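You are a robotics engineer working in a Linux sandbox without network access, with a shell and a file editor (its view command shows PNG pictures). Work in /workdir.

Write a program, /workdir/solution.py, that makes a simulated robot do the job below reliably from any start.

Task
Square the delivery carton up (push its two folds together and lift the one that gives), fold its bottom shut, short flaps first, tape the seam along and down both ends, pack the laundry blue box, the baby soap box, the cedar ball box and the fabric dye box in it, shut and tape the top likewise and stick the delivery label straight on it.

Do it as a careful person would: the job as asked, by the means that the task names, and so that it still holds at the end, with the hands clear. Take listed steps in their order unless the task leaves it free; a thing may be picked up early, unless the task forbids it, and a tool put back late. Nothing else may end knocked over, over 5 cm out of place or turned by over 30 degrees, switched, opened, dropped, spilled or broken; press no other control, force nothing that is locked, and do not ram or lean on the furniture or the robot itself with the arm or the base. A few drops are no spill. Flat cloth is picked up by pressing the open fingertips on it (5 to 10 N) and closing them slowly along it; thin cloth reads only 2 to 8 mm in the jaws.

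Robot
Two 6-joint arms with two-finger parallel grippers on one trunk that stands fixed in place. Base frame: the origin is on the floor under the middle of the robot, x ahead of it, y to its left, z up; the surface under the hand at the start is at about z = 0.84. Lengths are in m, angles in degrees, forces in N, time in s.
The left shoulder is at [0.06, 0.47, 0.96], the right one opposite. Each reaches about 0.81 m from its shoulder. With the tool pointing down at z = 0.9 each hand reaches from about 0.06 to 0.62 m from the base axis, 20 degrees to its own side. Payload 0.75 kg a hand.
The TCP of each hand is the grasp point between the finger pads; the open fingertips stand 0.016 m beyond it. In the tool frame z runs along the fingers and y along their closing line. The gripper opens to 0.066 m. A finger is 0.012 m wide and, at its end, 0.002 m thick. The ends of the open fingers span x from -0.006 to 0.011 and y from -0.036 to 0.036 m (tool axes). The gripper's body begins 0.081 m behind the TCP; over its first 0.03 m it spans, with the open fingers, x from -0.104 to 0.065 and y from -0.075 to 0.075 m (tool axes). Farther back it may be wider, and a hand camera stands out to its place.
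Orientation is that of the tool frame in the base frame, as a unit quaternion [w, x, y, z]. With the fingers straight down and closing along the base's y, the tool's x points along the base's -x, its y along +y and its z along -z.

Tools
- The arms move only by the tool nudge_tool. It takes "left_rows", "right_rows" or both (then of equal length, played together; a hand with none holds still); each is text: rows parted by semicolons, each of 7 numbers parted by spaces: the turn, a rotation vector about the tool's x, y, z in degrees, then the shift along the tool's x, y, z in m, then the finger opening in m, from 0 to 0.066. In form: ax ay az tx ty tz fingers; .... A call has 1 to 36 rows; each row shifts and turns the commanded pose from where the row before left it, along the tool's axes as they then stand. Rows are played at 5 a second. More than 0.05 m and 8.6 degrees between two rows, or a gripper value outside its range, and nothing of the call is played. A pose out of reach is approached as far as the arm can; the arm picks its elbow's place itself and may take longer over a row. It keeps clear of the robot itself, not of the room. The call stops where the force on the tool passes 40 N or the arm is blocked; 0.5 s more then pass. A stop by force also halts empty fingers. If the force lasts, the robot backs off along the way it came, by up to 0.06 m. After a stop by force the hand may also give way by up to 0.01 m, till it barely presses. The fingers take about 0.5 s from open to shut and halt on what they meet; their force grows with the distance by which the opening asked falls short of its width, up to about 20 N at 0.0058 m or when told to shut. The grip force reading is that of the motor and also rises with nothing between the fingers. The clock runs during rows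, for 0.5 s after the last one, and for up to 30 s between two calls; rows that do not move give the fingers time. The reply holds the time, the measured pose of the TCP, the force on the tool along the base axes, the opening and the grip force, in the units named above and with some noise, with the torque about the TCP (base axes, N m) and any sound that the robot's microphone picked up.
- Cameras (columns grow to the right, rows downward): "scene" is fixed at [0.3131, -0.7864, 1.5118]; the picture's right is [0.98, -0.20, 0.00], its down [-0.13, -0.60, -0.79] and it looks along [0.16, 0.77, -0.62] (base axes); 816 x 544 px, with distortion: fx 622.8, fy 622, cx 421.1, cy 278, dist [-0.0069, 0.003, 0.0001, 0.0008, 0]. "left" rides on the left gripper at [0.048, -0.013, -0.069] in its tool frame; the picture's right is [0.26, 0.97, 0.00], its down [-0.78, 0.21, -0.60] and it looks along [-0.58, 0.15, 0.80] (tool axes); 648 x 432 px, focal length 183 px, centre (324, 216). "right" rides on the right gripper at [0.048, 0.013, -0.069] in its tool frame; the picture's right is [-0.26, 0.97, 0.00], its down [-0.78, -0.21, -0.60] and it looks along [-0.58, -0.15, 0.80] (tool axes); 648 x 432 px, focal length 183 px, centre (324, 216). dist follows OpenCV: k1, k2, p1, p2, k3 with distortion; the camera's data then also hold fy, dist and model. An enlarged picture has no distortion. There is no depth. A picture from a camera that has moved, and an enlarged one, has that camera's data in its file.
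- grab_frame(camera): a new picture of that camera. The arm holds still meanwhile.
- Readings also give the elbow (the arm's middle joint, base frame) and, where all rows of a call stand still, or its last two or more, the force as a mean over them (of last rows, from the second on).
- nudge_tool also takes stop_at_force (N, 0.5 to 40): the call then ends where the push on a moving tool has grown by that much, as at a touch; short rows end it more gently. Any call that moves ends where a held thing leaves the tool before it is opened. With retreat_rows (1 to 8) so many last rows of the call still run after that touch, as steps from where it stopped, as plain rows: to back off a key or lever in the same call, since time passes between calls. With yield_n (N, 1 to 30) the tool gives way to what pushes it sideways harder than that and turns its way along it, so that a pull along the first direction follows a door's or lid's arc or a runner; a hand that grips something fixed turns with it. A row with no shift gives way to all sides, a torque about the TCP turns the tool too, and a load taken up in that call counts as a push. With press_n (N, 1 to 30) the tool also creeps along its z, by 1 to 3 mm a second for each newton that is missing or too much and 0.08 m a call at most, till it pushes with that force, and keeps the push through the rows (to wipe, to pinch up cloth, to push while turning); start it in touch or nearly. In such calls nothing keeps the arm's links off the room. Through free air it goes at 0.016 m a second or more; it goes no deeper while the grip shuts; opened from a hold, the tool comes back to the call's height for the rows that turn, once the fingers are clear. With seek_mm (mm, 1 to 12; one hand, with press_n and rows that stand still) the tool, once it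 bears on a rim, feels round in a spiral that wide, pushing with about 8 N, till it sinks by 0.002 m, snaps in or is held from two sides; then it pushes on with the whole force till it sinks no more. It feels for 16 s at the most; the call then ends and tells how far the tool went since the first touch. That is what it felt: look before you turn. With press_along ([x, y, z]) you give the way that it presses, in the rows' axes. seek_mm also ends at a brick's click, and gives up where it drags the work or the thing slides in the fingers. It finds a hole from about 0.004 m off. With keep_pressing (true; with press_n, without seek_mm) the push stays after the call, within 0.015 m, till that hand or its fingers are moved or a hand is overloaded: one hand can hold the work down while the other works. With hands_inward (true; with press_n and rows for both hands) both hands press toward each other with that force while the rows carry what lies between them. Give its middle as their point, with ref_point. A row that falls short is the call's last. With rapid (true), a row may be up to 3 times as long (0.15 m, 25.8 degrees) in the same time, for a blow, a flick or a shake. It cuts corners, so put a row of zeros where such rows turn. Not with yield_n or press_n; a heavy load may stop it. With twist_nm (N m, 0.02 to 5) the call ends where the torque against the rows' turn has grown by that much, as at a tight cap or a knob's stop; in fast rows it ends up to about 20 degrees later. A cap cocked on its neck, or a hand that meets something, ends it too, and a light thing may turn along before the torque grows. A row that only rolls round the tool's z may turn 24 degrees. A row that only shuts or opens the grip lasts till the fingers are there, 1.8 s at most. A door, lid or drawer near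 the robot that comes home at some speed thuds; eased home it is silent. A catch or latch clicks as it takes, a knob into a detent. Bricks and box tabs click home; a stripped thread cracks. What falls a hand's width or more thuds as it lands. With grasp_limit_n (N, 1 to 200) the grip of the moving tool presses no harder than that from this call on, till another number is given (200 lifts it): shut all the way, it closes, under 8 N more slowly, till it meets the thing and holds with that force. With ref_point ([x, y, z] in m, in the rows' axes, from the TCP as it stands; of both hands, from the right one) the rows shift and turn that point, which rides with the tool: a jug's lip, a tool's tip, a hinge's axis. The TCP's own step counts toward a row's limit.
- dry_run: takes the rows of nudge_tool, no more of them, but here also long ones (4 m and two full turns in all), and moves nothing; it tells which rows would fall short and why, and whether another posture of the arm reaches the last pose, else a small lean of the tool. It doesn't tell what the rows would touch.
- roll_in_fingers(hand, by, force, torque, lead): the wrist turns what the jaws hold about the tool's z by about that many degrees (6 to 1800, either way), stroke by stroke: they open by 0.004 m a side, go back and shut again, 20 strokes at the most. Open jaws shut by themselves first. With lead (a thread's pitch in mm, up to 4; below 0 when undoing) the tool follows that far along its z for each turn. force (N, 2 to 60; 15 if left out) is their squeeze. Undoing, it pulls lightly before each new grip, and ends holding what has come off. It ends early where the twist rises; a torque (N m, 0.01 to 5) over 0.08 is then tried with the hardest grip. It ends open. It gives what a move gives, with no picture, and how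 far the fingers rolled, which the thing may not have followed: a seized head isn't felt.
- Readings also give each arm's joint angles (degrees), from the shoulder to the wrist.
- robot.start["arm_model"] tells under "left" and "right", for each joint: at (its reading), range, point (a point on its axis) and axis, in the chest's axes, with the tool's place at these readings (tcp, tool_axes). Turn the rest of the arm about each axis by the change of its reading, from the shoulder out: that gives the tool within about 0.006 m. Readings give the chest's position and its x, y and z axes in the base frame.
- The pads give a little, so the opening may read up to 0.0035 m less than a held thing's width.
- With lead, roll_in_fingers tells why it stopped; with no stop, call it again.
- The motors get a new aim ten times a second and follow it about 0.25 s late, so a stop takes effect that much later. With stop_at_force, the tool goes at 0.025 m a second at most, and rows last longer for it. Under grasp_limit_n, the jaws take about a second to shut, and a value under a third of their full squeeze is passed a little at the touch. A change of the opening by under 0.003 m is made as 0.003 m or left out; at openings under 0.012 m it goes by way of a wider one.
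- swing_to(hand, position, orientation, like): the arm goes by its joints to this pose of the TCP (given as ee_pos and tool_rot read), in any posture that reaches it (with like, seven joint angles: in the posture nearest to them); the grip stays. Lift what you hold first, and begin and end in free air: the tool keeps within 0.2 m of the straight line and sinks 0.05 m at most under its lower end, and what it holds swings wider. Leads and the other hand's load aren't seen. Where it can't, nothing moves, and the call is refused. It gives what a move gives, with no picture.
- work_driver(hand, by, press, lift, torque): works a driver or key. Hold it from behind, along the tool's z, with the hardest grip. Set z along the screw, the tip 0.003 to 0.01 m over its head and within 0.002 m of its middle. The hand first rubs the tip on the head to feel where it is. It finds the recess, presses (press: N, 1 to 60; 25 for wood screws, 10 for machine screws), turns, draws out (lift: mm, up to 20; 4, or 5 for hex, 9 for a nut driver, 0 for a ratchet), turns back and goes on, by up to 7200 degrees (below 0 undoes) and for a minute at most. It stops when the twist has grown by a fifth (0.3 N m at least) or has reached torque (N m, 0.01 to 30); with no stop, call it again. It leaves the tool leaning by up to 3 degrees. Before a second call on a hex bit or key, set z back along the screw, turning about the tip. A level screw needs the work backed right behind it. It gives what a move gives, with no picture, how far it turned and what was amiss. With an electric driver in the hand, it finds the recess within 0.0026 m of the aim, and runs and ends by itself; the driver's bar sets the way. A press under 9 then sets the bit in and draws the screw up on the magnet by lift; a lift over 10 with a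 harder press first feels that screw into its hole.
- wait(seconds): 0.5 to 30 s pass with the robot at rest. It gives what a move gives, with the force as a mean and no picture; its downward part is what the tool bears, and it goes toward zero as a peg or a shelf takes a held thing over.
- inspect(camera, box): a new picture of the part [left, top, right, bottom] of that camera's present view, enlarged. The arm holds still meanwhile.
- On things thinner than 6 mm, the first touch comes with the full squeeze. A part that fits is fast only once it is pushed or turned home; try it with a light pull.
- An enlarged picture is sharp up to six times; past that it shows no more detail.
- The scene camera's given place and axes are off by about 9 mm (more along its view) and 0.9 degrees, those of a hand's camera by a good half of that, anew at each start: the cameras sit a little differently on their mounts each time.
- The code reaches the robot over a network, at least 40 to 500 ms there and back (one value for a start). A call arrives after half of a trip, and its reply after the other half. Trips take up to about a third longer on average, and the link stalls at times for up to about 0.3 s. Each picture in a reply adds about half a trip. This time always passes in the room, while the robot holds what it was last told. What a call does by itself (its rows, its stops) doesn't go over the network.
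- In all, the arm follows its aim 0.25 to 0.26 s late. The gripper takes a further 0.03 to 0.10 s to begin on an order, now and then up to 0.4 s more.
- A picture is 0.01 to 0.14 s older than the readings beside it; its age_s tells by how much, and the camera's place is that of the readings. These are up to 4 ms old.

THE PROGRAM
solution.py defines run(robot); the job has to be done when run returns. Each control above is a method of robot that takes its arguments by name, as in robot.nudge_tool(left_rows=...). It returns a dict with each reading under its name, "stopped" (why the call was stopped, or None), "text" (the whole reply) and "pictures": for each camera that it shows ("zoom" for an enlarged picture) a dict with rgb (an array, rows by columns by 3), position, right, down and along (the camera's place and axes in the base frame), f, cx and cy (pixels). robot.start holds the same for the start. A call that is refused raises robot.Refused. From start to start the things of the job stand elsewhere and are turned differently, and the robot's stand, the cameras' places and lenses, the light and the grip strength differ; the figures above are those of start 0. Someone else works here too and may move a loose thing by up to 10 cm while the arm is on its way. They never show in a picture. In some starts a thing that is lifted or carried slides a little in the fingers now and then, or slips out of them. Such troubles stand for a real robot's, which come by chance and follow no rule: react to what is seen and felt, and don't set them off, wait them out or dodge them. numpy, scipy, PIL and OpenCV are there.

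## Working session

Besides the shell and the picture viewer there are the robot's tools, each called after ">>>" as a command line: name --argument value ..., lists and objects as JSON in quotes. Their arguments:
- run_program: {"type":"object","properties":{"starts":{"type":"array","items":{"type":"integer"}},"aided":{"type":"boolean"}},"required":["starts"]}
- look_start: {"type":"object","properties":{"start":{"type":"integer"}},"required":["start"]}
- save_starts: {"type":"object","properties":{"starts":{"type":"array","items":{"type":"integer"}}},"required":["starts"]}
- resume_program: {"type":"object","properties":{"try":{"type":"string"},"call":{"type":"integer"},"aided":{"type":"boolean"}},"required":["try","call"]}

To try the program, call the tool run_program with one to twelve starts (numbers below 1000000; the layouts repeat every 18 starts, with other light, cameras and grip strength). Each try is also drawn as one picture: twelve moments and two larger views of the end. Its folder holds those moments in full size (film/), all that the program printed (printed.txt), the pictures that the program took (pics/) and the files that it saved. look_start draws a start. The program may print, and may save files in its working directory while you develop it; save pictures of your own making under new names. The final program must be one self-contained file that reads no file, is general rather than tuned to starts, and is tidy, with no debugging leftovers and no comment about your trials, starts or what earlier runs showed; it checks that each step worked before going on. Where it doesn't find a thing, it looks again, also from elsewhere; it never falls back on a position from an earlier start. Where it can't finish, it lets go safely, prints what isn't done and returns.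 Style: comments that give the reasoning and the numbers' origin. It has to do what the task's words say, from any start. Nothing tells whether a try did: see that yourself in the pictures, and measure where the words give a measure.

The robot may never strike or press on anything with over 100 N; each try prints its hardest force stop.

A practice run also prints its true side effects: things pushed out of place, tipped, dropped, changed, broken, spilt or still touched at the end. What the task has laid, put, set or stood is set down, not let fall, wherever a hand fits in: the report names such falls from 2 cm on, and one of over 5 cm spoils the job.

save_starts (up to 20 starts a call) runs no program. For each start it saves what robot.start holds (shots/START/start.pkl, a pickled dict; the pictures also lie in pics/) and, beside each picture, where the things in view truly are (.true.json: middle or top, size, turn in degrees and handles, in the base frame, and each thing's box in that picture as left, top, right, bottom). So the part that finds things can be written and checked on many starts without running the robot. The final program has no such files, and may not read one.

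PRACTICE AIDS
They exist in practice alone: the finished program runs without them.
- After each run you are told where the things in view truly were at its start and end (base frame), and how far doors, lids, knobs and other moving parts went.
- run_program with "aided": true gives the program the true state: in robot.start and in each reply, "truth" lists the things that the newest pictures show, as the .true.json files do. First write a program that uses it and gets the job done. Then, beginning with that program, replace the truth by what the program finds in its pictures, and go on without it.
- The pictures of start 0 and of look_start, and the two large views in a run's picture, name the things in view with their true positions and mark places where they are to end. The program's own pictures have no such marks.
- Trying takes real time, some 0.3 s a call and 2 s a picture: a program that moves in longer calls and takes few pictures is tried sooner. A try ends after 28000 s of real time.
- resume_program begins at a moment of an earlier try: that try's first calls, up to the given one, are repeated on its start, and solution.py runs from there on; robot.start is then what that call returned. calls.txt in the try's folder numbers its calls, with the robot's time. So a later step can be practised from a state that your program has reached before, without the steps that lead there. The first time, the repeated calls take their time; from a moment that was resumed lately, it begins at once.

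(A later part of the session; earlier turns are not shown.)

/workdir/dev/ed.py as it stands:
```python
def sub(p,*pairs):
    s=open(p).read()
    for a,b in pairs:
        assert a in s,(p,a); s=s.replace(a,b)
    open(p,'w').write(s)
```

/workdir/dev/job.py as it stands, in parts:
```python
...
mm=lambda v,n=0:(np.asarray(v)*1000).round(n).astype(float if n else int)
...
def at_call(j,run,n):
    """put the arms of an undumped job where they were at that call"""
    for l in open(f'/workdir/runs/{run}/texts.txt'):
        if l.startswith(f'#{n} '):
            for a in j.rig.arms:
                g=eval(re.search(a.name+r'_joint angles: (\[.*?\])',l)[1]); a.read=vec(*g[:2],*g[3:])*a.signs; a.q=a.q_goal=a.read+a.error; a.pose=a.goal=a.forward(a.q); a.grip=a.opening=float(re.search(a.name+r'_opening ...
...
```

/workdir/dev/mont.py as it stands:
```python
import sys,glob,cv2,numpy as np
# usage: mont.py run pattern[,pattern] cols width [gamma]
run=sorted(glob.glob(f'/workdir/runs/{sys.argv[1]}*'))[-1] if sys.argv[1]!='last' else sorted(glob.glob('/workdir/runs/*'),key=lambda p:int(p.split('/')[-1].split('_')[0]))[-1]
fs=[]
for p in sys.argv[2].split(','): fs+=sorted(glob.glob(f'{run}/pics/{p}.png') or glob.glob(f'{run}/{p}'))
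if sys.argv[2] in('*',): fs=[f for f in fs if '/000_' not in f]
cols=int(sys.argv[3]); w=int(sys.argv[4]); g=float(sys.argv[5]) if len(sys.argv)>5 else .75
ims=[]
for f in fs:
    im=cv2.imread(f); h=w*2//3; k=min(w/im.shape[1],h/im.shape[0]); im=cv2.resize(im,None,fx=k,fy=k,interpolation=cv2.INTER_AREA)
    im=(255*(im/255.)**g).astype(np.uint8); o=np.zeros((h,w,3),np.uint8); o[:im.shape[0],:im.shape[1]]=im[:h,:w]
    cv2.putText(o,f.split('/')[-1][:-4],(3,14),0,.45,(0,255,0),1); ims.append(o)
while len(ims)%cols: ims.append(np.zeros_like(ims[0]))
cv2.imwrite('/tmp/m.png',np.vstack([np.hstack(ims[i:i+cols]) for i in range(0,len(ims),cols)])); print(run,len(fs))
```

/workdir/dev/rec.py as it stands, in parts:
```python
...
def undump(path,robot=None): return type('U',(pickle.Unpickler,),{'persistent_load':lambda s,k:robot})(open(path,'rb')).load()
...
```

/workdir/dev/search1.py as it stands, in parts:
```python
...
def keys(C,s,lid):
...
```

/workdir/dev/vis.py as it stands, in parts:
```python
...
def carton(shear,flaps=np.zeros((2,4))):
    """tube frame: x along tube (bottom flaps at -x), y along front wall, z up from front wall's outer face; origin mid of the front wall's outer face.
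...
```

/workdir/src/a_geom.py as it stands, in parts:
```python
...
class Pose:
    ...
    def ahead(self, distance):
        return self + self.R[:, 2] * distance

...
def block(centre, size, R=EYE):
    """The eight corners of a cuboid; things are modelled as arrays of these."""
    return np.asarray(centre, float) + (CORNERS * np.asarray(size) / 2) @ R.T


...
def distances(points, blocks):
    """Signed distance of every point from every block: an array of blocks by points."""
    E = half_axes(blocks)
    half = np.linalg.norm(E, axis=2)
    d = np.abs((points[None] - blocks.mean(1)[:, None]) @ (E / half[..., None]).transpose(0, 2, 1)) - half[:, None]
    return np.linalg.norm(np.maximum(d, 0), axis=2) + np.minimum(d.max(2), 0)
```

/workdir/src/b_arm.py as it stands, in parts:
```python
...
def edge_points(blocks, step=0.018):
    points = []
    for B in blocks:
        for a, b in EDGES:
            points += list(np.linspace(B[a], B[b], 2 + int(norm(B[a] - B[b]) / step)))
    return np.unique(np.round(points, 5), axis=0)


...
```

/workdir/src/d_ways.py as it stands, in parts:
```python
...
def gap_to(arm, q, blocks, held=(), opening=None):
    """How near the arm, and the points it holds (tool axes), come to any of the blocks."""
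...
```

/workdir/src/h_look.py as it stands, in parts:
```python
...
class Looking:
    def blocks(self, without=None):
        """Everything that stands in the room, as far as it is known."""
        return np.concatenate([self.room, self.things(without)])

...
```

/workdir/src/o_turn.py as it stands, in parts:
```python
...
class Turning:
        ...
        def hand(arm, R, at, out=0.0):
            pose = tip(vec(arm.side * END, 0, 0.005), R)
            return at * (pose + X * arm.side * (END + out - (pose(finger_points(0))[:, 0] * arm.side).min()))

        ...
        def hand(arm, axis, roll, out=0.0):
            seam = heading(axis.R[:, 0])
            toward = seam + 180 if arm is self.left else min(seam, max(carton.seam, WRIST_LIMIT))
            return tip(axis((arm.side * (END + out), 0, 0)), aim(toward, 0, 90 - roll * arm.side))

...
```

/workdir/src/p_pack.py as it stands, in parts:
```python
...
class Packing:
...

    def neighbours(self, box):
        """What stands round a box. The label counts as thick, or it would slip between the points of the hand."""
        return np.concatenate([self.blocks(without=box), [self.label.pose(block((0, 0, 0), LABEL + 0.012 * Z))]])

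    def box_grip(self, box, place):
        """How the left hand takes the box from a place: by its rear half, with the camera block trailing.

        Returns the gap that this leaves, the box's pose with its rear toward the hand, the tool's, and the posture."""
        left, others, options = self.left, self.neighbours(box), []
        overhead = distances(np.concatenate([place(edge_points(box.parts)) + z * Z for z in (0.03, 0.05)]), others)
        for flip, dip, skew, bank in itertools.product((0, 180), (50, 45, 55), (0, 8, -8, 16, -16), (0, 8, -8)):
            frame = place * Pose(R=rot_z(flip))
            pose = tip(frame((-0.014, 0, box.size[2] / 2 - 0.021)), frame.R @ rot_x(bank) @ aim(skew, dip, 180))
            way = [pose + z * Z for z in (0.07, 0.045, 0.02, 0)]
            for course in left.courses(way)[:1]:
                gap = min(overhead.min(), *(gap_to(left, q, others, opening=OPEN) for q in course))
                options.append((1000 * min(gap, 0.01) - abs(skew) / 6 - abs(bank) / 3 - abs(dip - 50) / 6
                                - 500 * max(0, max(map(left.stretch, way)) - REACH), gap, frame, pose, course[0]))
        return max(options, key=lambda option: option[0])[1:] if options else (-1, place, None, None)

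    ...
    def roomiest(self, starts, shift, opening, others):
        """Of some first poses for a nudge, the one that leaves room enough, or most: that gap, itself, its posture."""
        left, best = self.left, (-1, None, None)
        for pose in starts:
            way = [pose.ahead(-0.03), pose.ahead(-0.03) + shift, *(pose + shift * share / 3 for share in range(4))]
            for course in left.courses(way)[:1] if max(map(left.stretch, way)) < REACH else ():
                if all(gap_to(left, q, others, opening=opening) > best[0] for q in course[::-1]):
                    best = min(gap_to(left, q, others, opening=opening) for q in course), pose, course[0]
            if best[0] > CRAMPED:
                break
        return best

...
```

>>> resume_program --try "133_start3004" --call 404 --aided true

```text
start 3004: the program ran to its end; ended at 1060 s after 264 calls; force stops 1, the hardest at 46 N; side effects: none; picture: runs/146_start3004/film.png
truly, at the start (base frame, m): delivery carton middle [0.445, -0.115, 0.842], turned -90.0 degrees; laundry blue box middle [0.432, 0.196, 0.869], turned -92.0 degrees; delivery carton inside top [0.4, -0.115, 0.918], turned -90.0 degrees; baby soap box middle [0.427, 0.086, 0.868], turned -92.0 degrees; cedar ball box middle [0.347, 0.199, 0.87], turned -92.0 degrees; fabric dye box middle [0.342, 0.089, 0.867], turned -92.0 degrees; delivery label middle [0.554, 0.136, 0.926], turned -92.0 degrees; delivery carton left bottom flap middle [0.36, -0.08, 0.848], turned to 0.0 degrees (shut 90.0, open 0.0); delivery carton front bottom flap middle [0.356, -0.115, 0.842], turned to 0.0 degrees (shut 90.0, open 0.0); delivery carton left wall middle [0.445, -0.08, 0.848], turned to 2.0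 degrees (shut 90.0, open 0.0); delivery carton back bottom flap middle [0.356, -0.265, 0.851], turned to 0.0 degrees (shut 90.0, open 0.0); delivery carton back wall middle [0.445, -0.265, 0.851], turned to 178.0 degrees (shut 90.0, open 0.0); delivery carton left top flap middle [0.53, -0.08, 0.848], turned to 0.0 degrees (shut 90.0, open 0.0); delivery carton front top flap middle [0.534, -0.115, 0.842], turned to 0.0 degrees (shut 90.0, open 0.0); goods board middle [0.474, 0.139, 0.845], turned -92.0 degrees; delivery carton back top flap middle [0.534, -0.265, 0.851], turned to 0.0 degrees (shut 90.0, open 0.0)
truly, at the end (base frame, m): delivery carton middle [0.283, -0.177, 0.892], turned 133.0 degrees; laundry blue box middle [0.331, -0.066, 0.865], turned -51.0 degrees; baby soap box middle [0.393, -0.132, 0.864], turned 134.0 degrees; fabric dye box middle [0.341, -0.183, 0.863], turned 132.0 degrees; delivery label middle [0.555, 0.135, 0.926], turned -92.0 degrees; delivery carton right top flap middle [0.26, -0.042, 0.977], turned to 1.1 degrees (shut 90.0, open 0.0); delivery carton front top flap middle [0.267, -0.193, 0.974], turned to -36.0 degrees (shut 90.0, open 0.0); delivery carton back top flap middle [0.407, -0.051, 0.973], turned to -37.4 degrees (shut 90.0, open 0.0); delivery carton left top flap middle [0.413, -0.203, 0.977], turned to 1.1 degrees (shut 90.0, open 0.0); delivery carton right wall middle [0.26, -0.041, 0.892], turned to 87.4 degrees (shut 90.0, open 0.0); delivery carton back wall middle [0.39, -0.067, 0.892], turned to 92.6 degrees (shut 90.0, open 0.0); delivery carton right bottom flap middle [0.287, -0.068, 0.846], turned to 89.9 degrees (shut 90.0, open 0.0); delivery carton left wall middle [0.413, -0.203, 0.892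], turned to 87.4 degrees (shut 90.0, open 0.0); delivery carton back bottom flap middle [0.362, -0.093, 0.842], turned to 90.0 degrees (shut 90.0, open 0.0); delivery carton left bottom flap middle [0.386, -0.177, 0.846], turned to 89.9 degrees (shut 90.0, open 0.0); goods board middle [0.475, 0.139, 0.845], turned -92.0 degrees
truly, parts that move: delivery carton left bottom flap turns from 90 (shut) to 0 (open) degrees: 0 at the start, 0 to 91.6 on the way, 89.9 at the end; delivery carton front bottom flap turns from 90 (shut) to 0 (open) degrees: 0 at the start, 0 to 90.3 on the way, 90.3 at the end; delivery carton left wall turns from 90 (shut) to 0 (open) degrees: 2 at the start, 2 to 87.4 on the way, 87.4 at the end; delivery carton back bottom flap turns from 90 (shut) to 0 (open) degrees: 0 at the start, 0 to 90.1 on the way, 90 at the end; delivery carton back wall turns from 90 (shut) to 0 (open) degrees: 178 at the start, 92.6 to 178 on the way, 92.6 at the end; delivery carton left top flap turns from 90 (shut) to 0 (open) degrees: 0 at the start, 0 to 1.1 on the way, 1.1 at the end; delivery carton front top flap turns from 90 (shut) to 0 (open) degrees: 0 at the start, -36 to 0 on the way, -36 at the end; delivery carton back top flap turns from 90 (shut) to 0 (open) degrees: 0 at the start, -39.4 to 0 on the way, -37.4 at the end
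```

```bash
cd /workdir; cat runs/146_start3004/log.txt | head -70; grep -n "passed its limit" runs/146_start3004/texts.txt | cut -c1-200; grep -n -i "limit\|stop" runs/146_start3004/calls.txt | cut -c1-200 | head
```

```text
[9] see carton 0.77 [334 -127 891] s 133 sh 87 [-38 2 -36 2] err [0.9 0.1 -0.9] -0.1 -0.2 [2 1 0 1]
[12] see baby 0.00 err [-63.3 11.2 -0. ] yaw -3.2
[15] see baby 0.95 err [0.8 -0. 0. ] yaw 0.4
[15] see baby 0.69 err [-4.9 1.4 6.1] yaw -2.1
nudge [-2 148 0] 0.0 h-44 d50 to [499 203 868] -107
[29] see baby 0.90 err [0.8 -1.7 -0. ] yaw 0.5
[29] see baby 0.50 err [-0.1 -0.5 5.8] yaw 1.0
nudge [-21 22 0] 0.06 h-91 d55 to [467 221 868] -91
[39] see baby 0.88 err [0.9 -1. 0. ] yaw 1.3
[39] see baby 0.54 err [-4.2 2.3 6. ] yaw -3.6
[41] see baby 0.98 err [-0.6 -0.1 0.2] yaw 0.2
[45] see baby 0.98 err [-0.9 0.2 0.4] yaw 0.1
[53] see baby held 0.79 err [-0.3 0.6 -0.6] yaw 0.0 tilt 10
[63] see carton 0.75 [332 -129 892] s 133 sh 87 [-38 -1 -35 -1] err [-0.6 -1.9 -0.2] 0.1 0.1 [0 -2 1 -2]
[65] see baby held 0.52 err [1.4 0.5 -0.4] yaw 0.4 tilt 16
packed baby soap box 0.7540760869565217
[78] see carton 0.78 [333 -127 892] s 133 sh 87 [-36 2 -36 2] err [0.8 0.1 -0.5] -0.0 -0.2 [2 1 0 1]
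nudge [148 -7 0] 0.0 h-3 d50 to [484 187 870] 87
[89] see cedar 0.95 err [-0.5 -0.1 0. ] yaw 0.0
[89] see cedar 0.84 err [-2.7 1.5 3. ] yaw -2.3
nudge [-3 -30 0] 0.057999999999999996 h-75 d31 to [483 154 870] 84
[101] see cedar 0.96 err [-0.5 -0.8 0. ] yaw 0.6
[101] see cedar 0.85 err [-2.9 0.7 3. ] yaw -1.2
nudge [-3 -33 0] 0.0 h-96 d50 to [486 139 870] 91
[111] see cedar 0.93 err [0.4 0.3 -0. ] yaw 0.3
[111] see cedar 0.72 err [-0.7 1.9 3. ] yaw -0.9
CRAMPED at [-13 4] gap -6
nudge [-23 19 0] 0.057999999999999996 h-77 d34 to [458 154 870] -85
[123] see cedar 0.92 err [0.3 -0.1 0. ] yaw -0.1
[123] see cedar 0.77 err [-1.2 1.5 3. ] yaw -3.1
[125] see cedar 0.98 err [-1. -0.1 -0. ] yaw -0.2
! pack the cedar ball box: a move was stopped: stopped in row 1 (left hand): the force on the tool passed its limit at 46 N (the readings are from after the stop); the commanded pose is now the measured one
 at call 127 move:308 < settle:364 < reach_for_box:184 < pick_box:170 < pack:286 < <lambda>:40 < attempt:82
[134] see carton 0.78 [333 -127 892] s 133 sh 87 [-36 2 -36 2] err [0.9 0.1 -0.5] -0.2 -0.3 [2 1 0 0]
! pack the cedar ball box: not yet
nudge [-2 30 0] 0.057999999999999996 h-86 d55 to [459 180 870] -86
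[149] see cedar 0.95 err [-0.3 0.2 0. ] yaw -0.6
[149] see cedar 0.78 err [-2.9 2.3 3. ] yaw -3.4
[151] see cedar 0.98 err [-0.2 0.3 0.1] yaw -0.2
[156] see cedar 1.00 err [-1. 0.4 0.2] yaw -0.5
[164] see cedar held 0.79 err [-1.1 -0.2 -0.5] yaw -0.6 tilt 10
[175] see carton 0.71 [332 -129 892] s 133 sh 87 [-38 1 -36 -2] err [-0.5 -1.8 -0.4] 0.1 -0.1 [0 0 0 -3]
[177] see cedar held 0.66 err [0.3 0.7 0.8] yaw -0.8 tilt 17
packed cedar ball box 0.7754914004914006
[190] see carton 0.78 [333 -127 892] s 133 sh 87 [-36 2 -36 1] err [0.8 0.2 -0.5] -0.1 -0.3 [2 1 0 0]
nudge [148 -9 0] 0.0 h-18 d42 to [479 75 867] 87
[201] see fabric 0.90 err [-1.1 0.3 0. ] yaw 0.7
[201] see fabric 0.52 err [-2.3 1.5 3.9] yaw 8.8
nudge [5 -30 0] 0.054 h-36 d55 to [464 71 867] 144
[216] see fabric 0.94 err [-0.5 -0.2 -0. ] yaw -0.8
[216] see fabric 0.50 err [-1.5 0.8 4. ] yaw 7.7
CRAMPED at [-32 -53] gap 9
[219] see fabric 1.00 err [-0.4 -0.3 0.1] yaw -0.5
[224] see fabric 1.00 err [0.1 -0.1 0.1] yaw -0.5
refused left [-47. 17. 100. 17. 25. 155.] [-56. -10. 65. 59. -20. 104.] it found no way there; nothing moved
refused left [-51. 6. 86. 34. 7. 135.] [-56. -10. 65. 59. -20. 104.] it found no way there; nothing moved
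[238] see fabric held 0.88 err [-0.6 -0.1 -0.2] yaw 0.2 tilt 10
[246] see carton 0.79 [333 -129 892] s 133 sh 87 [-37 3 -36 -2] err [0.5 -2.2 -0.1] 0.2 -0.0 [0 1 0 -3]
[248] see fabric held 0.95 err [1.8 0.8 -0.3] yaw -0.6 tilt 19
packed fabric dye box 0.7765151515151516
[265] see carton 0.76 [333 -127 892] s 133 sh 87 [-35 2 -36 1] err [0.9 0.3 -0.5] -0.1 -0.3 [2 1 0 0]
done 265
127:#127 t: 846.3 | left_ee_pos: [0.458, 0.1766, 0.9307] | left_contact_force: [-5.9, 4.4, 6.1] | left_opening: 0.0646 | left_joint angles: [25.0, 16.7, 0.0, 101.9, 44.5, 44.4, 112.1] | right_ee_pos: 
```

```bash
cd /workdir; sed -n 123,128p runs/146_start3004/texts.txt | cut -c1-700; ls runs/146_start3004/pics | sed -n 20,50p | grep png | tr '\n' ' '; cat > /tmp/g.py <<'E'
import sys; sys.path.insert(0,'/workdir/dev')
from job import *
j,views,thing,pose,P=undump('/workdir/runs/146_start3004/looks/125_cedar_ball_box.pkl')
box=j.boxes[2]; box.pose=pose
g,fr,po,like=j.box_grip(box,pose); print(g,po.p,po.R[:,2],like)
L=j.left
for n in (125,126,127):
    at_call(j,'146_start3004',n)
    print(n,mm(L.pose.p),L.pose.R[:,2].round(2),[mm(gap_to(L,L.q,t,opening=OPEN),1) for t in (j.feeder.blocks(),j.label.pose(block((0,0,0),LABEL+.012*Z))[None],j.carton.blocks(),j.boxes[3].blocks(),j.room)])
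print('feeder',j.feeder.pose.p,j.label.pose.p,j.T['label feeder'] if 'label feeder' in j.T else j.T.keys())
E
python3 /tmp/g.py
```

```text
#123 taken
#124 t: 843.8 | left_ee_pos: [0.4577, 0.1772, 0.9442] | left_contact_force: [2.1, -1.4, 4.4] | left_opening: 0.066 | left_joint angles: [25.5, 16.1, 0.0, 98.8, 39.0, 48.0, 119.4] | right_ee_pos: [0.2236, -0.262, 1.1289] | right_contact_force: [0.4, 1.0, 0.2] | right_opening: 0.0658 | right_joint angles: [51.9, -38.1, 0.0, 115.9, -0.2, 69.0, 1.9]
#125 taken
#126 t: 845.3 | left_ee_pos: [0.4585, 0.1767, 0.9298] | left_contact_force: [-13.0, 15.0, 33.2] | left_opening: 0.0631 | left_joint angles: [25.1, 16.9, 0.0, 101.7, 44.2, 44.2, 112.5] | right_ee_pos: [0.2236, -0.262, 1.1289] | right_contact_force: [0.5, 0.2, 0.4] | right_opening: 0.0658 | right_joint angles: [51.9, -38.1, 0.0, 115.9, -0.2, 69.0, 1.9] | left joints allow a turn about the tool's z of: [280.0, -60.0]
#127 t: 846.3 | left_ee_pos: [0.458, 0.1766, 0.9307] | left_contact_force: [-5.9, 4.4, 6.1] | left_opening: 0.0646 | left_joint angles: [25.0, 16.7, 0.0, 101.9, 44.5, 44.4, 112.1] | right_ee_pos: [0.2236, -0.262, 1.1289] | right_contact_force: [-0.1, 0.4, 0.1] | right_opening: 0.0658 | right_joint angles: [51.9, -38.1, 0.0, 115.9, -0.2, 69.0, 1.9] | left joints allow a turn about the tool's z of: [280.0, -60.0] | stops so far: 1, the hardest at 46 N | stopped in row 1 (left hand): the force on the tool passed its limit at 46 N (the readings are from after the stop); the commanded pose is now the measured one
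#128 t: 847.2 | left_ee_pos: [0.4577, 0.1766, 0.931] | left_contact_force: [-17.8, 8.8, 2.5] | left_opening: 0.065 | left_joint angles: [25.0, 16.7, 0.0, 101.8, 44.5, 44.5, 112.2] | right_ee_pos: [0.2231, -0.2625, 1.1267] | right_contact_force: [0.9, 4.8, 2.8] | right_opening: 0.0658 | right_joint angles: [51.9, -38.1, 0.0, 116.2, -0.1, 69.0, 1.9] | left joints allow a turn about the tool's z of: [280.0, -60.0] | right joints allow a turn about the tool's z of: [170.0, -170.0] | stops so far: 1, the hardest at 46 N
488_left.png 489_scene.png 491_left.png 495_left.png 502_left.png 503_right.png 511_left.png 512_right.png 513_scene.png 514_right.png 515_left.png 523_right.png 525_left.png 527_right.png 528_scene.png 538_left.png 0.0016228770110442714 [0.458 0.174 0.88 ] [ 0.137 -0.628 -0.766] [ -24.651   15.982  100.413  -44.886   46.988 -100.357]Traceback (most recent call last):
  File "/tmp/g.py", line 8, in <module>
    at_call(j,'146_start3004',n)
    ~~~~~~~^^^^^^^^^^^^^^^^^^^^^
  File "/workdir/dev/job.py", line 92, in at_call
    g=eval(re.search(a.name+r'_joint angles: (\[.*?\])',l)[1]); a.read=vec(*g[:2],*g[3:])*a.signs; a.q=a.q_goal=a.read+a.error; a.pose=a.goal=a.forward(a.q); a.grip=a.opening=float(re.search(a.name+r'_opening: ([\d.]+)',l)[1])
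           ~~~~~~~~~~~~~~~~~~~~~~~~~~~~~~~~~~~~~~~~~~~~~~~^^^
TypeError: 'NoneType' object is not subscriptable
```

```bash
cd /workdir; cat src/b_arm.py src/d_ways.py
```

```text
from a_geom import *
# ---------------------------------------------------------------- the arms

# Link lengths and joint ranges as robot.start["arm_model"] gives them, taken back to all joints at zero.
UPPER_ARM, FOREARM, HAND = vec(0.0595, 0, 0.3), 0.3, 0.2
JOINT_LOW, JOINT_HIGH = vec(-175, -104, 2, -175, -105, -175), vec(175, 70, 178, 175, 126, 175)
LINKS = ((rot_z, 2, 0 * X), (rot_y, 1, 0 * X), (rot_y, 1, UPPER_ARM), (rot_z, 2, 0.2 * Z), (rot_y, 1, 0.1 * Z),
         (rot_z, 2, 0.07 * Z))
# Mass (kg) and its centre for the links after the waist: typical for an arm of this build.
MASSES = ((1, 0.80, vec(0.02, 0, 0.227)), (2, 0.39, 0.105 * Z), (3, 0.27, 0.05 * Z), (4, 0.13, 0.047 * Z),
          (5, 0.60, vec(-0.015, 0, 0.045)))
# A joint rests off its command by SAG per N m of weight, and trails it by STICK plus DRAG per N m
# (degrees, fitted to the readings against the commands).
SAG = vec(0.31, 0.22, 0.12, 0.55, 0.25, 0.3)
STICK = vec(0.16, 0.50, 0.35, 0.22, 0.26, 0.19)
DRAG = vec(0, 0.10, 0.04, 0, 0, 0)
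FOOT = 0.095  # the radius of the round foot under each shoulder
OPEN = 0.066
TIP = 0.016  # the fingertips stand this far beyond the TCP
# Beyond this distance from shoulder to wrist, the joints' friction alone reads as 40 N and stops the arm.
REACH = 0.555
# A finger, measured in pictures. Per row: the tool's z, half its width, and where its inner and its outer face are.
FINGER = np.array([(TIP, 0.006, 0, 0.002), (0.006, 0.009, 0.001, 0.007), (-0.006, 0.013, 0.002, 0.012),
                   (-0.02, 0.017, 0.004, 0.018), (-0.035, 0.021, 0.005, 0.024), (-0.05, 0.027, 0.007, 0.027),
                   (-0.07, 0.021, 0.007, 0.027)])


def tip(point, R):
    """The tool's pose that puts the fingertips at a point."""
    return Pose(point - R[:, 2] * TIP, R)


def finger_points(opening, steps=1):
    """Points on both fingers, in tool axes."""
    rings = np.array([[(0.002 + sx * wide, sy * (opening / 2 + y), z) for y in (inner, outer) for sx in (-1, 0, 1)
                       for sy in (-1, 1)] for z, wide, inner, outer in FINGER])
    between = [np.linspace(a, b, steps + 1)[1:] for a, b in zip(rings, rings[1:])]
    return np.concatenate(between + [rings[:1]]).reshape(-1, 3)


# The finger rail, the motor, the camera block on its bracket, and the wrist (tool axes, measured in pictures).
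HAND_BLOCKS = np.array([span((-0.025, 0.027), (-0.075, 0.075), (-0.097, -0.072)),
                        span((-0.038, 0.015), (-0.035, 0.035), (-0.13, -0.08)),
                        span((-0.07, -0.035), (-0.02, 0.02), (-0.132, -0.108)),
                        span((-0.107, -0.064), (-0.023, 0.023), (-0.135, -0.09)),
                        span((-0.025, 0.025), (-0.03, 0.03), (-0.2, -0.13))])


def edge_points(blocks, step=0.018):
    points = []
    for B in blocks:
        for a, b in EDGES:
            points += list(np.linspace(B[a], B[b], 2 + int(norm(B[a] - B[b]) / step)))
    return np.unique(np.round(points, 5), axis=0)


def rod(a, b, width):
    along = unit(b - a)
    return block((a + b) / 2, (width, width, norm(b - a)), axes(along, X if abs(along[0]) < 0.9 else Y))


class Arm:
    """One arm. Poses and joint angles here are true ones; `error` is what the motors' readings lack."""

    def __init__(self, name):
        self.name = name
        self.side = 1 if name == 'left' else -1
        self.shoulder = vec(0.06, 0.47 * self.side, 0.96)
        self.signs = vec(-self.side, 1, 1, -self.side, 1, -self.side)  # the left arm's roll joints count backward
        self.error = np.zeros(6)
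        self.base = self.drawn = Pose(self.shoulder)  # where the arm truly stands, and where its controller has it
        self.mount = np.zeros(6)  # the hand camera's shift (mm) and turn (degrees) on its mount
        stalk = span((0.025, 0.064), (-0.013 * self.side - 0.012, -0.013 * self.side + 0.012), (-0.088, -0.064))
        self.blocks = np.concatenate([HAND_BLOCKS, [stalk]])
        self.body = edge_points(self.blocks)
        self.load = None  # (mass, centre in tool axes, opening when it was gripped) of what is carried
        self.grip = OPEN
        self.trail = np.zeros(6)  # per joint, from -1 to 1: the way it last moved
        self.trim = np.zeros(6)  # what the model of sag and friction lacks at the present place
        self.read = self.q = self.pose = self.force = self.opening = self.goal = self.q_goal = self.sent = None

    def has_lost_load(self):
        return bool(self.load) and self.opening < self.load[2] / 2

    def frames(self, q, base=None):
        """Each joint's point, the axes after it and its own axis; and the tool's pose."""
        p, R, joints = (base or self.base).p, (base or self.base).R, []
        for angle, (rot, axis, offset) in zip(q, LINKS):
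            p = p + R @ offset
            R = R @ rot(angle)
            joints.append((p, R, R[:, axis]))
        return joints, Pose(p + R[:, 2] * (HAND - 0.07), R)

    def forward(self, q, base=None):
        return self.frames(q, base)[1]

    def stretch(self, pose):
        """Distance from shoulder to wrist; the arm is straight at 0.606 m."""
        return norm(pose.p - pose.R[:, 2] * HAND - self.shoulder)

    def postures(self, pose, margin=0.0):
        """The joint angles that give this pose, elbow up: none, one or two."""
        pose = self.base.inv() * pose
        w = pose.p - pose.R[:, 2] * HAND
        upper = norm(UPPER_ARM)
        c = (w @ w - upper ** 2 - FOREARM ** 2) / (2 * upper * FOREARM)
        if abs(c) > 1:
            return []
        bend, crank = math.acos(c), math.atan2(UPPER_ARM[0], UPPER_ARM[2])
        lean = math.atan2(math.hypot(w[0], w[1]), w[2]) - math.atan2(FOREARM * math.sin(bend), upper + FOREARM * c)
        arm = np.degrees([math.atan2(w[1], w[0]), lean - crank, bend + crank])
        M = (rot_z(arm[0]) @ rot_y(arm[1] + arm[2])).T @ pose.R
        found = [np.r_[arm, np.degrees([math.atan2(s * M[1, 2], s * M[0, 2]),
                                        math.atan2(s * math.hypot(M[0, 2], M[1, 2]), M[2, 2]),
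                                        math.atan2(s * M[2, 1], -s * M[2, 0])])] for s in (1, -1)]
        return [q for q in found if (q - self.error > JOINT_LOW + margin).all()
                and (q - self.error < JOINT_HIGH - margin).all()]

    def posture(self, pose, like):
        return min(self.postures(pose, 1.0), key=lambda q: np.abs(q - like).sum(), default=None)

    def courses(self, poses, margin=4.0):
        """The ways to go through all these poses without a jump of the joints: each a list of postures."""
        found = []
        for q in self.postures(poses[0], margin):
            way = [q]
            for pose in poses[1:]:
                way += [q for q in self.postures(pose, margin) if np.abs(q - way[-1]).max() < 45][:1]
            if len(way) == len(poses):
                found.append(way)
        return found

    def start_for(self, poses):
        """The posture at the first pose from which the joints go through the others evenly and clear of the stops."""
        def jumps(q):
            way = [q]
            for pose in poses[1:]:
                way.append(min(self.postures(pose, 4.0), key=lambda q: np.abs(q - way[-1]).sum(), default=way[-1]))
            return (np.diff(way, axis=0) ** 2).sum() + np.abs(way).max()

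        return min(self.postures(poses[0], 2.0), key=jumps, default=None)

    def with_roll(self, pose, q):
        """The posture near q that keeps q's forearm roll, has the fingertips where `pose` has them, and its axes
        as nearly as that allows."""
        def miss(change):
            at = self.forward(q + np.insert(change, 3, 0))
            return np.r_[(at.ahead(TIP).p - pose.ahead(TIP).p) * 3000, turn_of(at.R @ pose.R.T)]

        return q + np.insert(least_squares(miss, np.zeros(5)).x, 3, 0)

    def weight(self, q):
        """The torque of gravity about each joint."""
        joints, tool = self.frames(q)
        masses = [(link, mass, joints[link][0] + joints[link][1] @ centre) for link, mass, centre in MASSES]
        if self.load:
            masses.append((5, self.load[0], tool(self.load[1])))
        return vec(*[sum(9.81 * mass * (axis[1] * (at[0] - p[0]) - axis[0] * (at[1] - p[1]))
                         for link, mass, at in masses if link >= j) for j, (p, _, axis) in enumerate(joints)])

    def command(self, q):
        """The pose to command so that the arm truly comes to q, against its sag and friction."""
        torque = self.weight(q)
        lead = self.trail * (STICK + DRAG * np.abs(torque)) - SAG * torque + self.trim
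        return self.forward(q - self.error + lead, self.drawn)

    def pressing(self, pose, force):
        """The pose to aim for so that the fingertips, kept at `pose` by what they touch, push with `force`."""
        q = self.posture(pose, self.q_goal)
        if q is None:
            return pose
        at = pose.ahead(TIP).p
        return self.forward(q + SAG * vec(*[axis @ np.cross(at - p, force) for p, _, axis in self.frames(q)[0]]))

    def points(self, pose, opening=None, fingers=True):
        tips = finger_points(self.grip if opening is None else opening)
        return pose(np.concatenate([self.body, tips]) if fingers else self.body)

    def limbs(self, q):
        """Upper arm, forearm and wrist housing as blocks."""
        joints = self.frames(q)[0]
        elbow, wrist, R = joints[2][0], joints[4][0], joints[3][1]
        return np.array([rod(self.shoulder, elbow, 0.07), rod(elbow, wrist, 0.055),
                         block(wrist + R @ vec(0, 0, -0.015), (0.075, 0.085, 0.09), R)])

    def solid(self, q, opening=None):
        """The whole arm as blocks."""
        half = (self.grip if opening is None else opening) / 2
        fingers = [span((0.002 - wide, 0.002 + wide), sorted((s * (half + inner), s * (half + outer))), z)
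                   for s in (-1, 1) for wide, inner, outer, z in ((0.011, 0, 0.009, (0, TIP)),
                                                                  (0.019, 0.002, 0.02, (-0.028, 0)),
                                                                  (0.027, 0.004, 0.027, (-0.072, -0.028)))]
        return np.concatenate([self.limbs(q), self.forward(q)(np.concatenate([self.blocks, fingers]))])


class Rig:
    """Both arms, driven in true poses."""

    def __init__(self, robot):
        self.robot = robot
        self.left, self.right = self.arms = Arm('left'), Arm('right')
        self.reply = None
        self.heard = {'rip': 0, 'snap': 0}  # how often the tape has been heard coming off its roll, and being cut
        self.mount = np.zeros(6)  # the scene camera's shift (mm) and turn (degrees)
        self.tints = dict.fromkeys(('scene', 'left', 'right'), (1, 1, 1))
        self.take(robot.start)
        for arm in self.arms:
            arm.grip = arm.opening
            self.adopt(arm)

    def take(self, reply):
        self.reply = reply
        for arm in self.arms:
            if arm.name + '_ee_pos' in reply:
                angles = reply[arm.name + '_joint angles']
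                arm.read = vec(*angles[:2], *angles[3:]) * arm.signs
                arm.told = Pose(reply[arm.name + '_ee_pos'], from_quat(reply[arm.name + '_tool_rot']))
                arm.force = vec(*reply.get(arm.name + '_mean force', reply[arm.name + '_contact_force']))
                arm.opening = reply[arm.name + '_opening']
            arm.q = arm.read + arm.error
            arm.pose = arm.forward(arm.q) + (arm.told.p - arm.forward(arm.read, arm.drawn).p)
        return reply

    def adopt(self, arm):
        """After a stop the command is not known; it is taken to be the one that holds the arm where it is."""
        arm.trail, arm.trim = np.zeros(6), np.zeros(6)
        arm.goal, arm.q_goal, arm.sent = arm.pose, arm.q, arm.command(arm.q)

    def swing(self, arm, q):
        """Go straight by the joints to a posture, through free air."""
        trail, arm.trail, arm.trim = arm.trail, np.clip((q - arm.q) / 2, -1, 1), np.zeros(6)
        sent, angles = arm.command(q), [float(a) for a in (q - arm.error) * arm.signs]
        try:
            reply = self.take(self.robot.swing_to(hand=arm.name, position=[float(c) for c in sent.p],
                                                  orientation=to_quat(sent.R), like=angles[:2] + [0.0] + angles[2:]))
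        except self.robot.Refused as refusal:
            # It refuses wide arcs, and ways close by the other arm. Rows cannot pass the straight wrist.
            print('refused', arm.name, arm.q_goal.round(), q.round(), refusal)
            arm.trail, far = trail, np.abs(q - arm.q_goal).max()
            if far < 60 and q[4] * arm.q_goal[4] > 0:
                return self.follow({arm: np.linspace(arm.q_goal, q, 2 + int(far / 5))[1:]})
            if far < 25:
                raise Stopped(f'the {arm.name} arm cannot swing: {refusal}')
            between = max((arm.q_goal + (q - arm.q_goal) * share for share in (0.4, 0.6)), key=lambda at: abs(at[4]))
            self.swing(arm, between)
            return self.swing(arm, q)
        arm.goal, arm.q_goal, arm.sent = arm.forward(q), q, sent
        short = reply['stopped'] or norm(arm.pose.p - arm.goal.p) > 0.03
        if short:
            self.adopt(arm)
        self.check_loads()
        if short:
            raise Stopped(f'the {arm.name} arm was stopped on its way: {reply["stopped"]}')

    def check_loads(self):
        for arm in self.arms:
            if arm.has_lost_load():
                raise Lost(f'what the {arm.name} hand held has slipped out')

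    def rows(self, arm, pose, grip):
        """The rows of nudge_tool that take an arm on to a true pose, or to a posture."""
        q, pose = (arm.posture(pose, arm.q_goal), pose) if isinstance(pose, Pose) else (pose, arm.forward(pose))
        if q is None or (np.abs(q - arm.q_goal).max() > 60 and abs(q[4]) > 22):
            raise Trouble(f'the {arm.name} hand cannot reach {pose.p.round(3)}')
        step = q - arm.q_goal
        if abs(step[3]) > 20:  # with the wrist nearly straight, the forearm has to roll far; it does so in stages
            first = self.rows(arm, arm.with_roll(pose, arm.q_goal + step * 18 / abs(step[3])), grip)
            return first + self.rows(arm, pose, grip)
        arm.trail = np.clip(arm.trail + step / 0.12, -1, 1)
        arm.trim = arm.trim * math.exp(-np.abs(step).max() / 25)
        sent = arm.command(q)
        local = arm.sent.inv() * sent
        arm.goal, arm.q_goal, arm.sent, arm.grip = pose, q, sent, grip
        spin = turn_of(local.R)
        parts = math.ceil(max(norm(local.p) / 0.048, norm(spin) / 8.3, 1e-6))
        return ['%.4f %.4f %.4f %.6f %.6f %.6f %.4f' % (*spin / parts, *turn(-spin * k / parts) @ local.p / parts, grip)
                for k in range(parts)]

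    def move(self, ways, speed=0.12, spin=30.0, hold=0, **options):
        """Move each arm through its list of poses, the arms' legs in step. A number in a list sets the jaws."""
        ways = {arm: way if isinstance(way, list) else [way] for arm, way in ways.items()}
        state = {arm: (arm.goal, arm.grip) for arm in ways}
        paths = {arm: [] for arm in ways}
        for leg in range(max(map(len, ways.values()))):
            ends, count = {}, 1
            for arm, way in ways.items():
                item = way[min(leg, len(way) - 1)]
                pose, grip = state[arm]
                ends[arm] = (item if isinstance(item, tuple) else (item, grip) if isinstance(item, Pose)
                             else (pose, item))
                step = pose.inv() * ends[arm][0]
                count = max(count, math.ceil(5 * max(norm(step.p) / speed, norm(turn_of(step.R)) / spin) - 1e-6),
                            3 if ends[arm][1] != grip else 1)
            for arm in ways:
                paths[arm] += [(state[arm][0].toward(ends[arm][0], k / count), ends[arm][1])
                               for k in range(1, count + 1)]
            state = ends
        steps = [{arm: paths[arm][k] for arm in ways} for k in range(len(paths[next(iter(ways))]))]
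        steps += steps[-1:] * hold
        for _ in range(4):
            done, stop = self.play(steps, options)
            if not stop:
                return
            # A flap that slides off a finger is also told as a held thing leaving; that is no reason to end.
            if 'left the tool' not in stop:
                break
            steps = steps[done:]
        raise Stopped(f'a move was stopped: {stop}')

    def follow(self, ways, **options):
        """Play postures, one a row: for ways on which a wrist goes straight, where poses would be ambiguous."""
        stop = self.play([{arm: (q, arm.grip) for arm, q in zip(ways, postures)} for postures in zip(*ways.values())],
                         options)[1]
        if stop:
            raise Stopped(f'a move was stopped: {stop}')

    def play(self, steps, options):
        """Send the steps, 36 rows a call. Returns how many were done, and why the rest was not."""
        arms = list(steps[0])
        saved = [dict(vars(arm)) for arm in arms]
        rows, owner = {arm: [] for arm in arms}, []
        try:
            for index, step in enumerate(steps):
                some = {arm: self.rows(arm, *step[arm]) for arm in arms}
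                count = max(map(len, some.values()))
                owner += [index] * count
                for arm in arms:
                    rows[arm] += some[arm] + ['0 0 0 0 0 0 %.4f' % arm.grip] * (count - len(some[arm]))
        except Trouble:
            for arm, state in zip(arms, saved):
                vars(arm).update(state)
            raise
        for first in range(0, len(owner), 36):
            text = {arm.name + '_rows': '; '.join(rows[arm][first:first + 36]) for arm in arms}
            reply = self.take(self.robot.nudge_tool(**text, **options))
            for sound in self.heard:
                self.heard[sound] += len(re.findall(rf'\b{sound}\b', reply['text']))
            short = re.search(r'hand out of reach.*', reply['text'])
            stop = reply['stopped'] or short and short[0]
            if stop:
                row = re.search(r'row (\d+)', stop)
                done = owner[min(first + (int(row[1]) - 1 if row else 0), len(owner) - 1)]
                for arm in arms:
                    self.adopt(arm)
                    arm.grip = steps[done][arm][1]
                break
        else:
            done, stop = len(steps), None
        self.check_loads()
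        return done, stop

    def settle(self, *arms, within=0.0012, tries=3):
        """In free air: take out what the readings still lack of the goal."""
        for _ in range(tries):
            off = [arm for arm in arms if norm(arm.goal.p - arm.pose.p) > within]
            if not off:
                return
            for arm in off:
                lack = arm.q_goal - arm.q
                lack = np.where(np.abs(lack) > 0.07, np.clip(lack, -2, 2), 0)
                onward = lack * arm.trail > 0.5 * np.abs(lack)
                arm.trim = arm.trim + np.where(onward, lack, 0)
                arm.trail = np.where(lack != 0, np.sign(lack), arm.trail)
            self.move({arm: arm.goal for arm in off})
from c_things import *
# ---------------------------------------------------------------- ways through the room


def gap_to(arm, q, blocks, held=(), opening=None):
    """How near the arm, and the points it holds (tool axes), come to any of the blocks."""
    joints, tool = arm.frames(q)
    elbow, wrist = joints[2][0], joints[4][0]
    apart = distances(np.array([tool.p, wrist, (elbow + wrist) / 2]), blocks).min(1)
    near = blocks[apart < (0.35 if len(held) else 0.2)]
    if not len(near):
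        return 0.06
    hand = np.concatenate([arm.points(tool, opening), tool(np.reshape(held, (-1, 3)))])
    # The forearm and the wrist count as a chain of balls.
    chain = np.concatenate([np.linspace(elbow, wrist, 9), np.linspace(wrist, tool.ahead(-0.13).p, 3)])
    radius = np.r_[[0.05], [0.035] * 5, [0.05] * 4, 0.04, 0.035]
    return min(distances(hand, near).min(), (distances(chain, near) - radius).min(), 0.06)


def find_way(arm, start, end, blocks, held, clear):
    """Joint postures from start to end, such that the straight joint moves between them are free."""
    ends = [(q, arm.forward(q), min(clear, gap_to(arm, q, blocks, held) - 0.003)) for q in (start, end)]
    farthest = max([REACH] + [arm.stretch(pose) + 0.002 for _, pose, _ in ends])
    reach = vec(0.6, 0.6, 0.45, 0.2, 0.22, 0.11) * math.pi / 180  # how far a degree of each joint moves the hand

    def free(a, b):
        count = 2 + int(np.abs(a - b) @ reach / 0.02)
        for k in sorted(range(1, count), key=lambda k: -(k & -k)):
            q = a + (b - a) * k / count
            # From a tight place at either end, the gap has to widen along the way.
            need = min([clear] + [gap + 6 * clear * (np.abs(q - at) @ reach) for at, _, gap in ends])
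            if gap_to(arm, q, blocks, held) < need:
                return False
        # swing_to refuses a way that strays 0.2 m from the straight line or sinks 0.05 m under its ends.
        p, r = arm.forward(a).p, arm.forward(b).p
        between = [(k, arm.forward(a + (b - a) * k).p) for k in (0.25, 0.5, 0.75)]
        return all(norm(m - p - (r - p) * k) < 0.17 and m[2] > min(p[2], r[2]) - 0.035 for k, m in between)

    if free(start, end):
        return [end]
    # Postures drawn back and up from each end, then ever more scattered ones, are tried as stations.
    random = np.random.default_rng(round(clear * 1000))
    trees = [[(start, [])], [(end, [])]]
    for attempt in range(400):
        side = attempt % 2
        root, path = trees[side][random.integers(len(trees[side])) if attempt > 12 else 0]
        pose = arm.forward(root)
        if attempt < 12:
            back, up = ((0.06, 0.06), (0, 0.1), (0.1, 0), (0.1, 0.15), (0, 0.22), (0.2, 0.2))[attempt // 2]
            q = arm.posture(pose.ahead(-back) + up * Z, root)
        else:
            q = arm.posture(pose + random.normal(0, 0.07, 3) + 0.05 * Z, root)
            if q is not None and attempt % 4 > 1:
                q = q + (trees[1 - side][0][0] - q) * vec(1, 0, 0, 1, 1, 1) * random.random(6)
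        if (q is None or len(path) > 2 or arm.stretch(arm.forward(q)) > farthest
                or gap_to(arm, q, blocks, held) < clear or not free(root, q)):
            continue
        trees[side].append((q, path + [q]))
        for other, rest in sorted(trees[1 - side], key=lambda node: len(node[1]))[:8]:
            if free(q, other):
                first, second = (path + [q], rest) if side == 0 else (rest, path + [q])
                return first + second[::-1] + [end]
    return None


def travel(rig, arm, pose, blocks, like=None, held=()):
    """Bring the hand to a pose in free air, round the blocks and the other arm."""
    other = rig.arms[arm is rig.left]
    blocks = np.concatenate([blocks, other.solid(other.q)])
    postures = arm.postures(pose, 2.0)
    if like is not None:
        postures = sorted(postures, key=lambda q: np.abs(q - like).sum())[:1]
    postures.sort(key=lambda q: np.abs(q - arm.q).sum())
    for clear, end in itertools.product((0.025, 0.015, 0.008, 0.004), postures):
        way = find_way(arm, arm.q, end, blocks, held, clear)
        if way:
            for q in way:
                rig.swing(arm, q)
            return
    raise Trouble(f'the {arm.name} hand has no free way to {pose.p.round(3)}')
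```

```bash
cd /workdir; sed -i 's/for n in (125,126,127)/for n in (124,126,127)/' /tmp/g.py; python3 /tmp/g.py; python3 dev/mont.py 146_start3004 571_left,572_scene,573_left,574_left 2 800; ls runs/146_start3004/pics | grep png | sed -n 17,30p | tr '\n' ' '
```

```text
0.0016228770110442714 [0.458 0.174 0.88 ] [ 0.137 -0.628 -0.766] [ -24.651   15.982  100.413  -44.886   46.988 -100.357]
124 [460 174 950] [ 0.12 -0.61 -0.78] [np.float64(25.8), np.float64(5.9), np.float64(60.0), np.float64(60.0), np.float64(60.0)]
126 [461 173 936] [ 0.14 -0.63 -0.76] [np.float64(18.6), np.float64(-0.2), np.float64(60.0), np.float64(60.0), np.float64(60.0)]
127 [460 174 937] [ 0.14 -0.64 -0.76] [np.float64(20.0), np.float64(-0.0), np.float64(60.0), np.float64(60.0), np.float64(60.0)]
feeder [0.576 0.126 0.889] [0.55  0.128 0.926] {'name': 'label feeder', 'centre': array([0.578, 0.128, 0.888]), 'size': [0.12, 0.118, 0.075], 'yaw': -92.464986241216, 'tilt': 0, 'foot_top_z': [0.851, 0.926]}
512_right.png 513_scene.png 514_right.png 515_left.png 523_right.png 525_left.png 527_right.png 528_scene.png 538_left.png 539_scene.png 550_left.png 551_scene.png 560_left.png 561_scene.png Traceback (most recent call last):
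  File "/workdir/dev/mont.py", line 14, in <module>
    cv2.imwrite('/tmp/m.png',np.vstack([np.hstack(ims[i:i+cols]) for i in range(0,len(ims),cols)])); print(run,len(fs))
                             ~~~~~~~~~^^^^^^^^^^^^^^^^^^^^^^^^^^^^^^^^^^^^^^^^^^^^^^^^^^^^^^^^^^^^
    return _nx.concatenate(arrs, 0, dtype=dtype, casting=casting)
           ~~~~~~~~~~~~~~~^^^^^^^^^^^^^^^^^^^^^^^^^^^^^^^^^^^^^^^
ValueError: need at least one array to concatenate
```

```bash
cd /workdir/dev; python3 - <<'E'
from ed import sub
sub('/workdir/src/p_pack.py',
('''    def neighbours(self, box):
        """What stands round a box. The label counts as thick, or it would slip between the points of the hand."""
        return np.concatenate([self.blocks(without=box), [self.label.pose(block((0, 0, 0), LABEL + 0.012 * Z))]])
''','''    def neighbours(self, box, below=0.006):
        """What stands round a box. The label counts as thick, or it would slip between the points of the hand."""
        label = block((0, 0, 0.003 - below / 2), (*LABEL[:2], 0.006 + below))
        return np.concatenate([self.blocks(without=box), [self.label.pose(label)]])
'''),
('''        left, others, options = self.left, self.neighbours(box), []
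        overhead = distances(np.concatenate([place(edge_points(box.parts)) + z * Z for z in (0.03, 0.05)]), others)
''','''        # The hand goes straight down and up, so all that is under the label's free end is out of bounds too.
        left, others, options = self.left, self.neighbours(box, FEEDER[2]), []
        overhead = distances(place(edge_points(box.parts)) + 0.05 * Z, others).min()
'''),
("gap = min(overhead.min(), *(","gap = min(overhead, *("),
("way = [pose.ahead(-0.03), pose.ahead(-0.03) + shift, *(pose + shift * share / 3 for share in range(4))]",
 "way = [pose.ahead(-back) + shift * share for back, share in (\n                (0.03, 0), (0.03, 1), (0.015, 0), (0.015, 1), (0, 0), (0, 0.33), (0, 0.67), (0, 1))]"),
)
E
python3 /tmp/g.py | head -1; cat mc3.py
```

```text
0.0012518081153013929 [0.457 0.174 0.88 ] [ 0.223 -0.603 -0.766] [ -26.496   13.561  104.018  -43.5     40.013 -108.348]
from mc import *
import itertools
J=dict(jobs()); part=int(sys.argv[1]); rng=np.random.default_rng(part+int(sys.argv[2]))
for lay in list(J)[part::2]:
  for k in map(int,sys.argv[3]):
    j=undump(J[lay],None); j.left.grip=OPEN; j.feeder.pose=j.label.pose*Pose((.026,0,-FEEDER[2]/2))
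    for b in j.boxes[:k]: b.pose=None
    b=j.boxes[k]; p0=b.pose
    while True:
        d=vec(rng.uniform(.052,.075),rng.uniform(-.04,.025) if k==0 else rng.uniform(-.025,.035),0); b.pose=p0+d
        if nearest(j,b)[0]>=2 and j.support(b.pose.p)>TABLE: break
    g=j.box_grip(b,b.pose)[0]; o=[lay,k,mm(d[:2]),nearest(j,b),'gap',mm(g)]; t=time.time()
    for _ in range(4):
        if g>=CRAMPED: break
        N=j.best_nudge(b)
        if not N: o.append('NONE'); break
        y=heading((b.pose.inv()*N[4]).R[:,0]); b.pose=N[4]; g=j.box_grip(b,b.pose)[0]; R=N[2].R
        o+=['|','pinch' if N[1] else 'push',mm(N[0][:2]),'y%.0f'%wrap(y,180),'h%.0f d%.0f'%(heading(R[:,2]),math.degrees(math.asin(-R[2,2]))),'->',mm(g)]
    print(*o,'%.0fs'%(time.time()-t),'BAD'*int(g<CRAMPED),flush=True)
```

```bash
cd /workdir/dev; python3 - <<'E'
from ed import sub
sub('/workdir/src/p_pack.py',
("(*LABEL[:2], 0.006 + below))","(*LABEL[:2] + 0.003, 0.006 + below))"))
E
(python3 mc3.py 0 5 01 > /tmp/a0.txt &  python3 mc3.py 1 5 01 > /tmp/a1.txt; wait); sed 's/  */ /g' /tmp/a0.txt /tmp/a1.txt | cut -c1-230
```

```text
0 0 [ 64 -21] (6, 'feeder') gap -18 | push [-1 58] y0 h31 d50 -> 7 16s 
0 1 [53 -2] (15, 'feeder') gap -28 | push [ -3 148] y-24 h-44 d50 -> -8 | pinch [-28 12] y-0 h-113 d55 -> 11 32s 
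2 0 [ 61 -37] (8, 'feeder') gap -18 | push [ 1 58] y0 h29 d50 -> -5 | pinch [-21 21] y0 h-91 d55 -> 13 25s 
2 1 [53 35] (16, 'feeder') gap -25 | pinch [-42 43] y0 h-69 d31 -> 10 16s 
4 0 [ 67 -25] (3, 'feeder') gap -23 | push [ 0 58] y-7 h-15 d42 -> 1 | pinch [-30 4] y0 h-69 d51 -> 10 12s 
4 1 [62 33] (5, 'feeder') gap -33 | push [ 1 88] y-7 h-30 d33 -> -20 | pinch [-30 4] y0 h-68 d51 -> 8 11s 
6 0 [61 -8] (9, 'feeder') gap -17 | pinch [-30 0] y0 h-90 d55 -> 13 18s 
6 1 [65 -9] (3, 'feeder') gap -31 | pinch [-60 -1] y0 h35 d73 -> 4 18s 
8 0 [68 17] (2, 'feeder') gap -4 | pinch [-21 21] y0 h-89 d55 -> 13 19s 
8 1 [57 29] (10, 'feeder') gap -32 | push [ -1 118] y0 h-15 d42 -> 3 17s 
10 0 [ 68 -40] (2, 'feeder') gap -23 | push [ 0 88] y0 h30 d42 -> 2 | pinch [-30 0] y0 h40 d74 -> 13 28s 
10 1 [64 1] (4, 'feeder') gap -31 | push [-88 0] y-44 h0 d50 -> 11 14s 
12 0 [ 57 -19] (12, 'feeder') gap -13 | pinch [-21 22] y0 h-91 d35 -> 8 15s 
12 1 [55 17] (12, 'feeder') gap -32 | push [ 1 148] y-33 h-30 d50 -> 3 19s 
14 0 [62 12] (8, 'feeder') gap -6 | pinch [-21 22] y0 h-91 d55 -> 13 13s 
14 1 [57 -6] (10, 'feeder') gap -31 | push [ -1 -33] y0 h-46 d42 -> -27 | push [33 -1] y26 h-46 d42 -> -21 NONE 11s BAD
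16 0 [ 64 -25] (4, 'feeder') gap -21 | pinch [-30 1] y0 h-87 d37 -> 9 19s 
16 1 [52 31] (15, 'feeder') gap -25 | pinch [-40 44] y0 h-71 d31 -> 9 20s 
1 0 [ 64 -18] (5, 'feeder') gap -21 | pinch [-30 1] y0 h-77 d35 -> 9 17s 
1 1 [60 -3] (6, 'feeder') gap -31 | push [ 2 58] y8 h-32 d33 -> -24 | pinch [-30 -3] y0 h-55 d51 -> 4 34s 
3 0 [ 68 -19] (3, 'feeder') gap -23 | pinch [-43 42] y0 h-75 d35 -> 13 21s 
3 1 [53 26] (14, 'feeder') gap -11 | pinch [-43 42] y0 h54 d62 -> 9 20s 
5 0 [52 24] (17, 'feeder') gap 4 0s 
5 1 [ 53 -13] (14, 'feeder') gap -22 | pinch [-42 43] y0 h34 d73 -> 6 20s 
7 0 [ 66 -32] (3, 'feeder') gap -22 | push [ 1 88] y32 h30 d50 -> 13 17s 
7 1 [56 5] (11, 'feeder') gap -31 | push [ 1 148] y0 h-31 d42 -> 10 18s 
9 0 [54 16] (16, 'feeder') gap -1 | pinch [-21 21] y0 h45 d76 -> 13 15s 
9 1 [55 1] (12, 'feeder') gap -31 | push [ 1 118] y-15 h-45 d50 -> -14 | pinch [-29 8] y0 h-105 d55 -> 10 38s 
11 0 [ 65 -19] (3, 'feeder') gap -22 | pinch [-30 1] y0 h-77 d35 -> 8 19s 
11 1 [62 28] (6, 'feeder') gap -35 | push [ 2 118] y-13 h-1 d50 -> -2 | pinch [-29 7] y0 h-104 d55 -> 11 34s 
13 0 [62 -5] (8, 'feeder') gap -18 | pinch [-30 0] y0 h-91 d55 -> 12 18s 
13 1 [59 28] (8, 'feeder') gap -34 | push [ 2 118] y0 h-1 d50 -> 4 17s 
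15 0 [54 16] (16, 'feeder') gap -4 | pinch [-21 21] y0 h-89 d55 -> 13 17s 
15 1 [ 53 -11] (14, 'feeder') gap -22 | pinch [-60 -1] y0 h35 d73 -> 4 20s 
17 0 [52 5] (18, 'feeder') gap -7 | pinch [ 0 30] y0 h-91 d55 -> 13 14s 
17 1 [ 55 -10] (12, 'feeder') gap -22 | push [-33 0] y-12 h-16 d50 -> -22 | push [-57 13] y-17 h-28 d50 -> -4 | pinch [-16 58] y0 h-70 d74 -> 8 70s 
```

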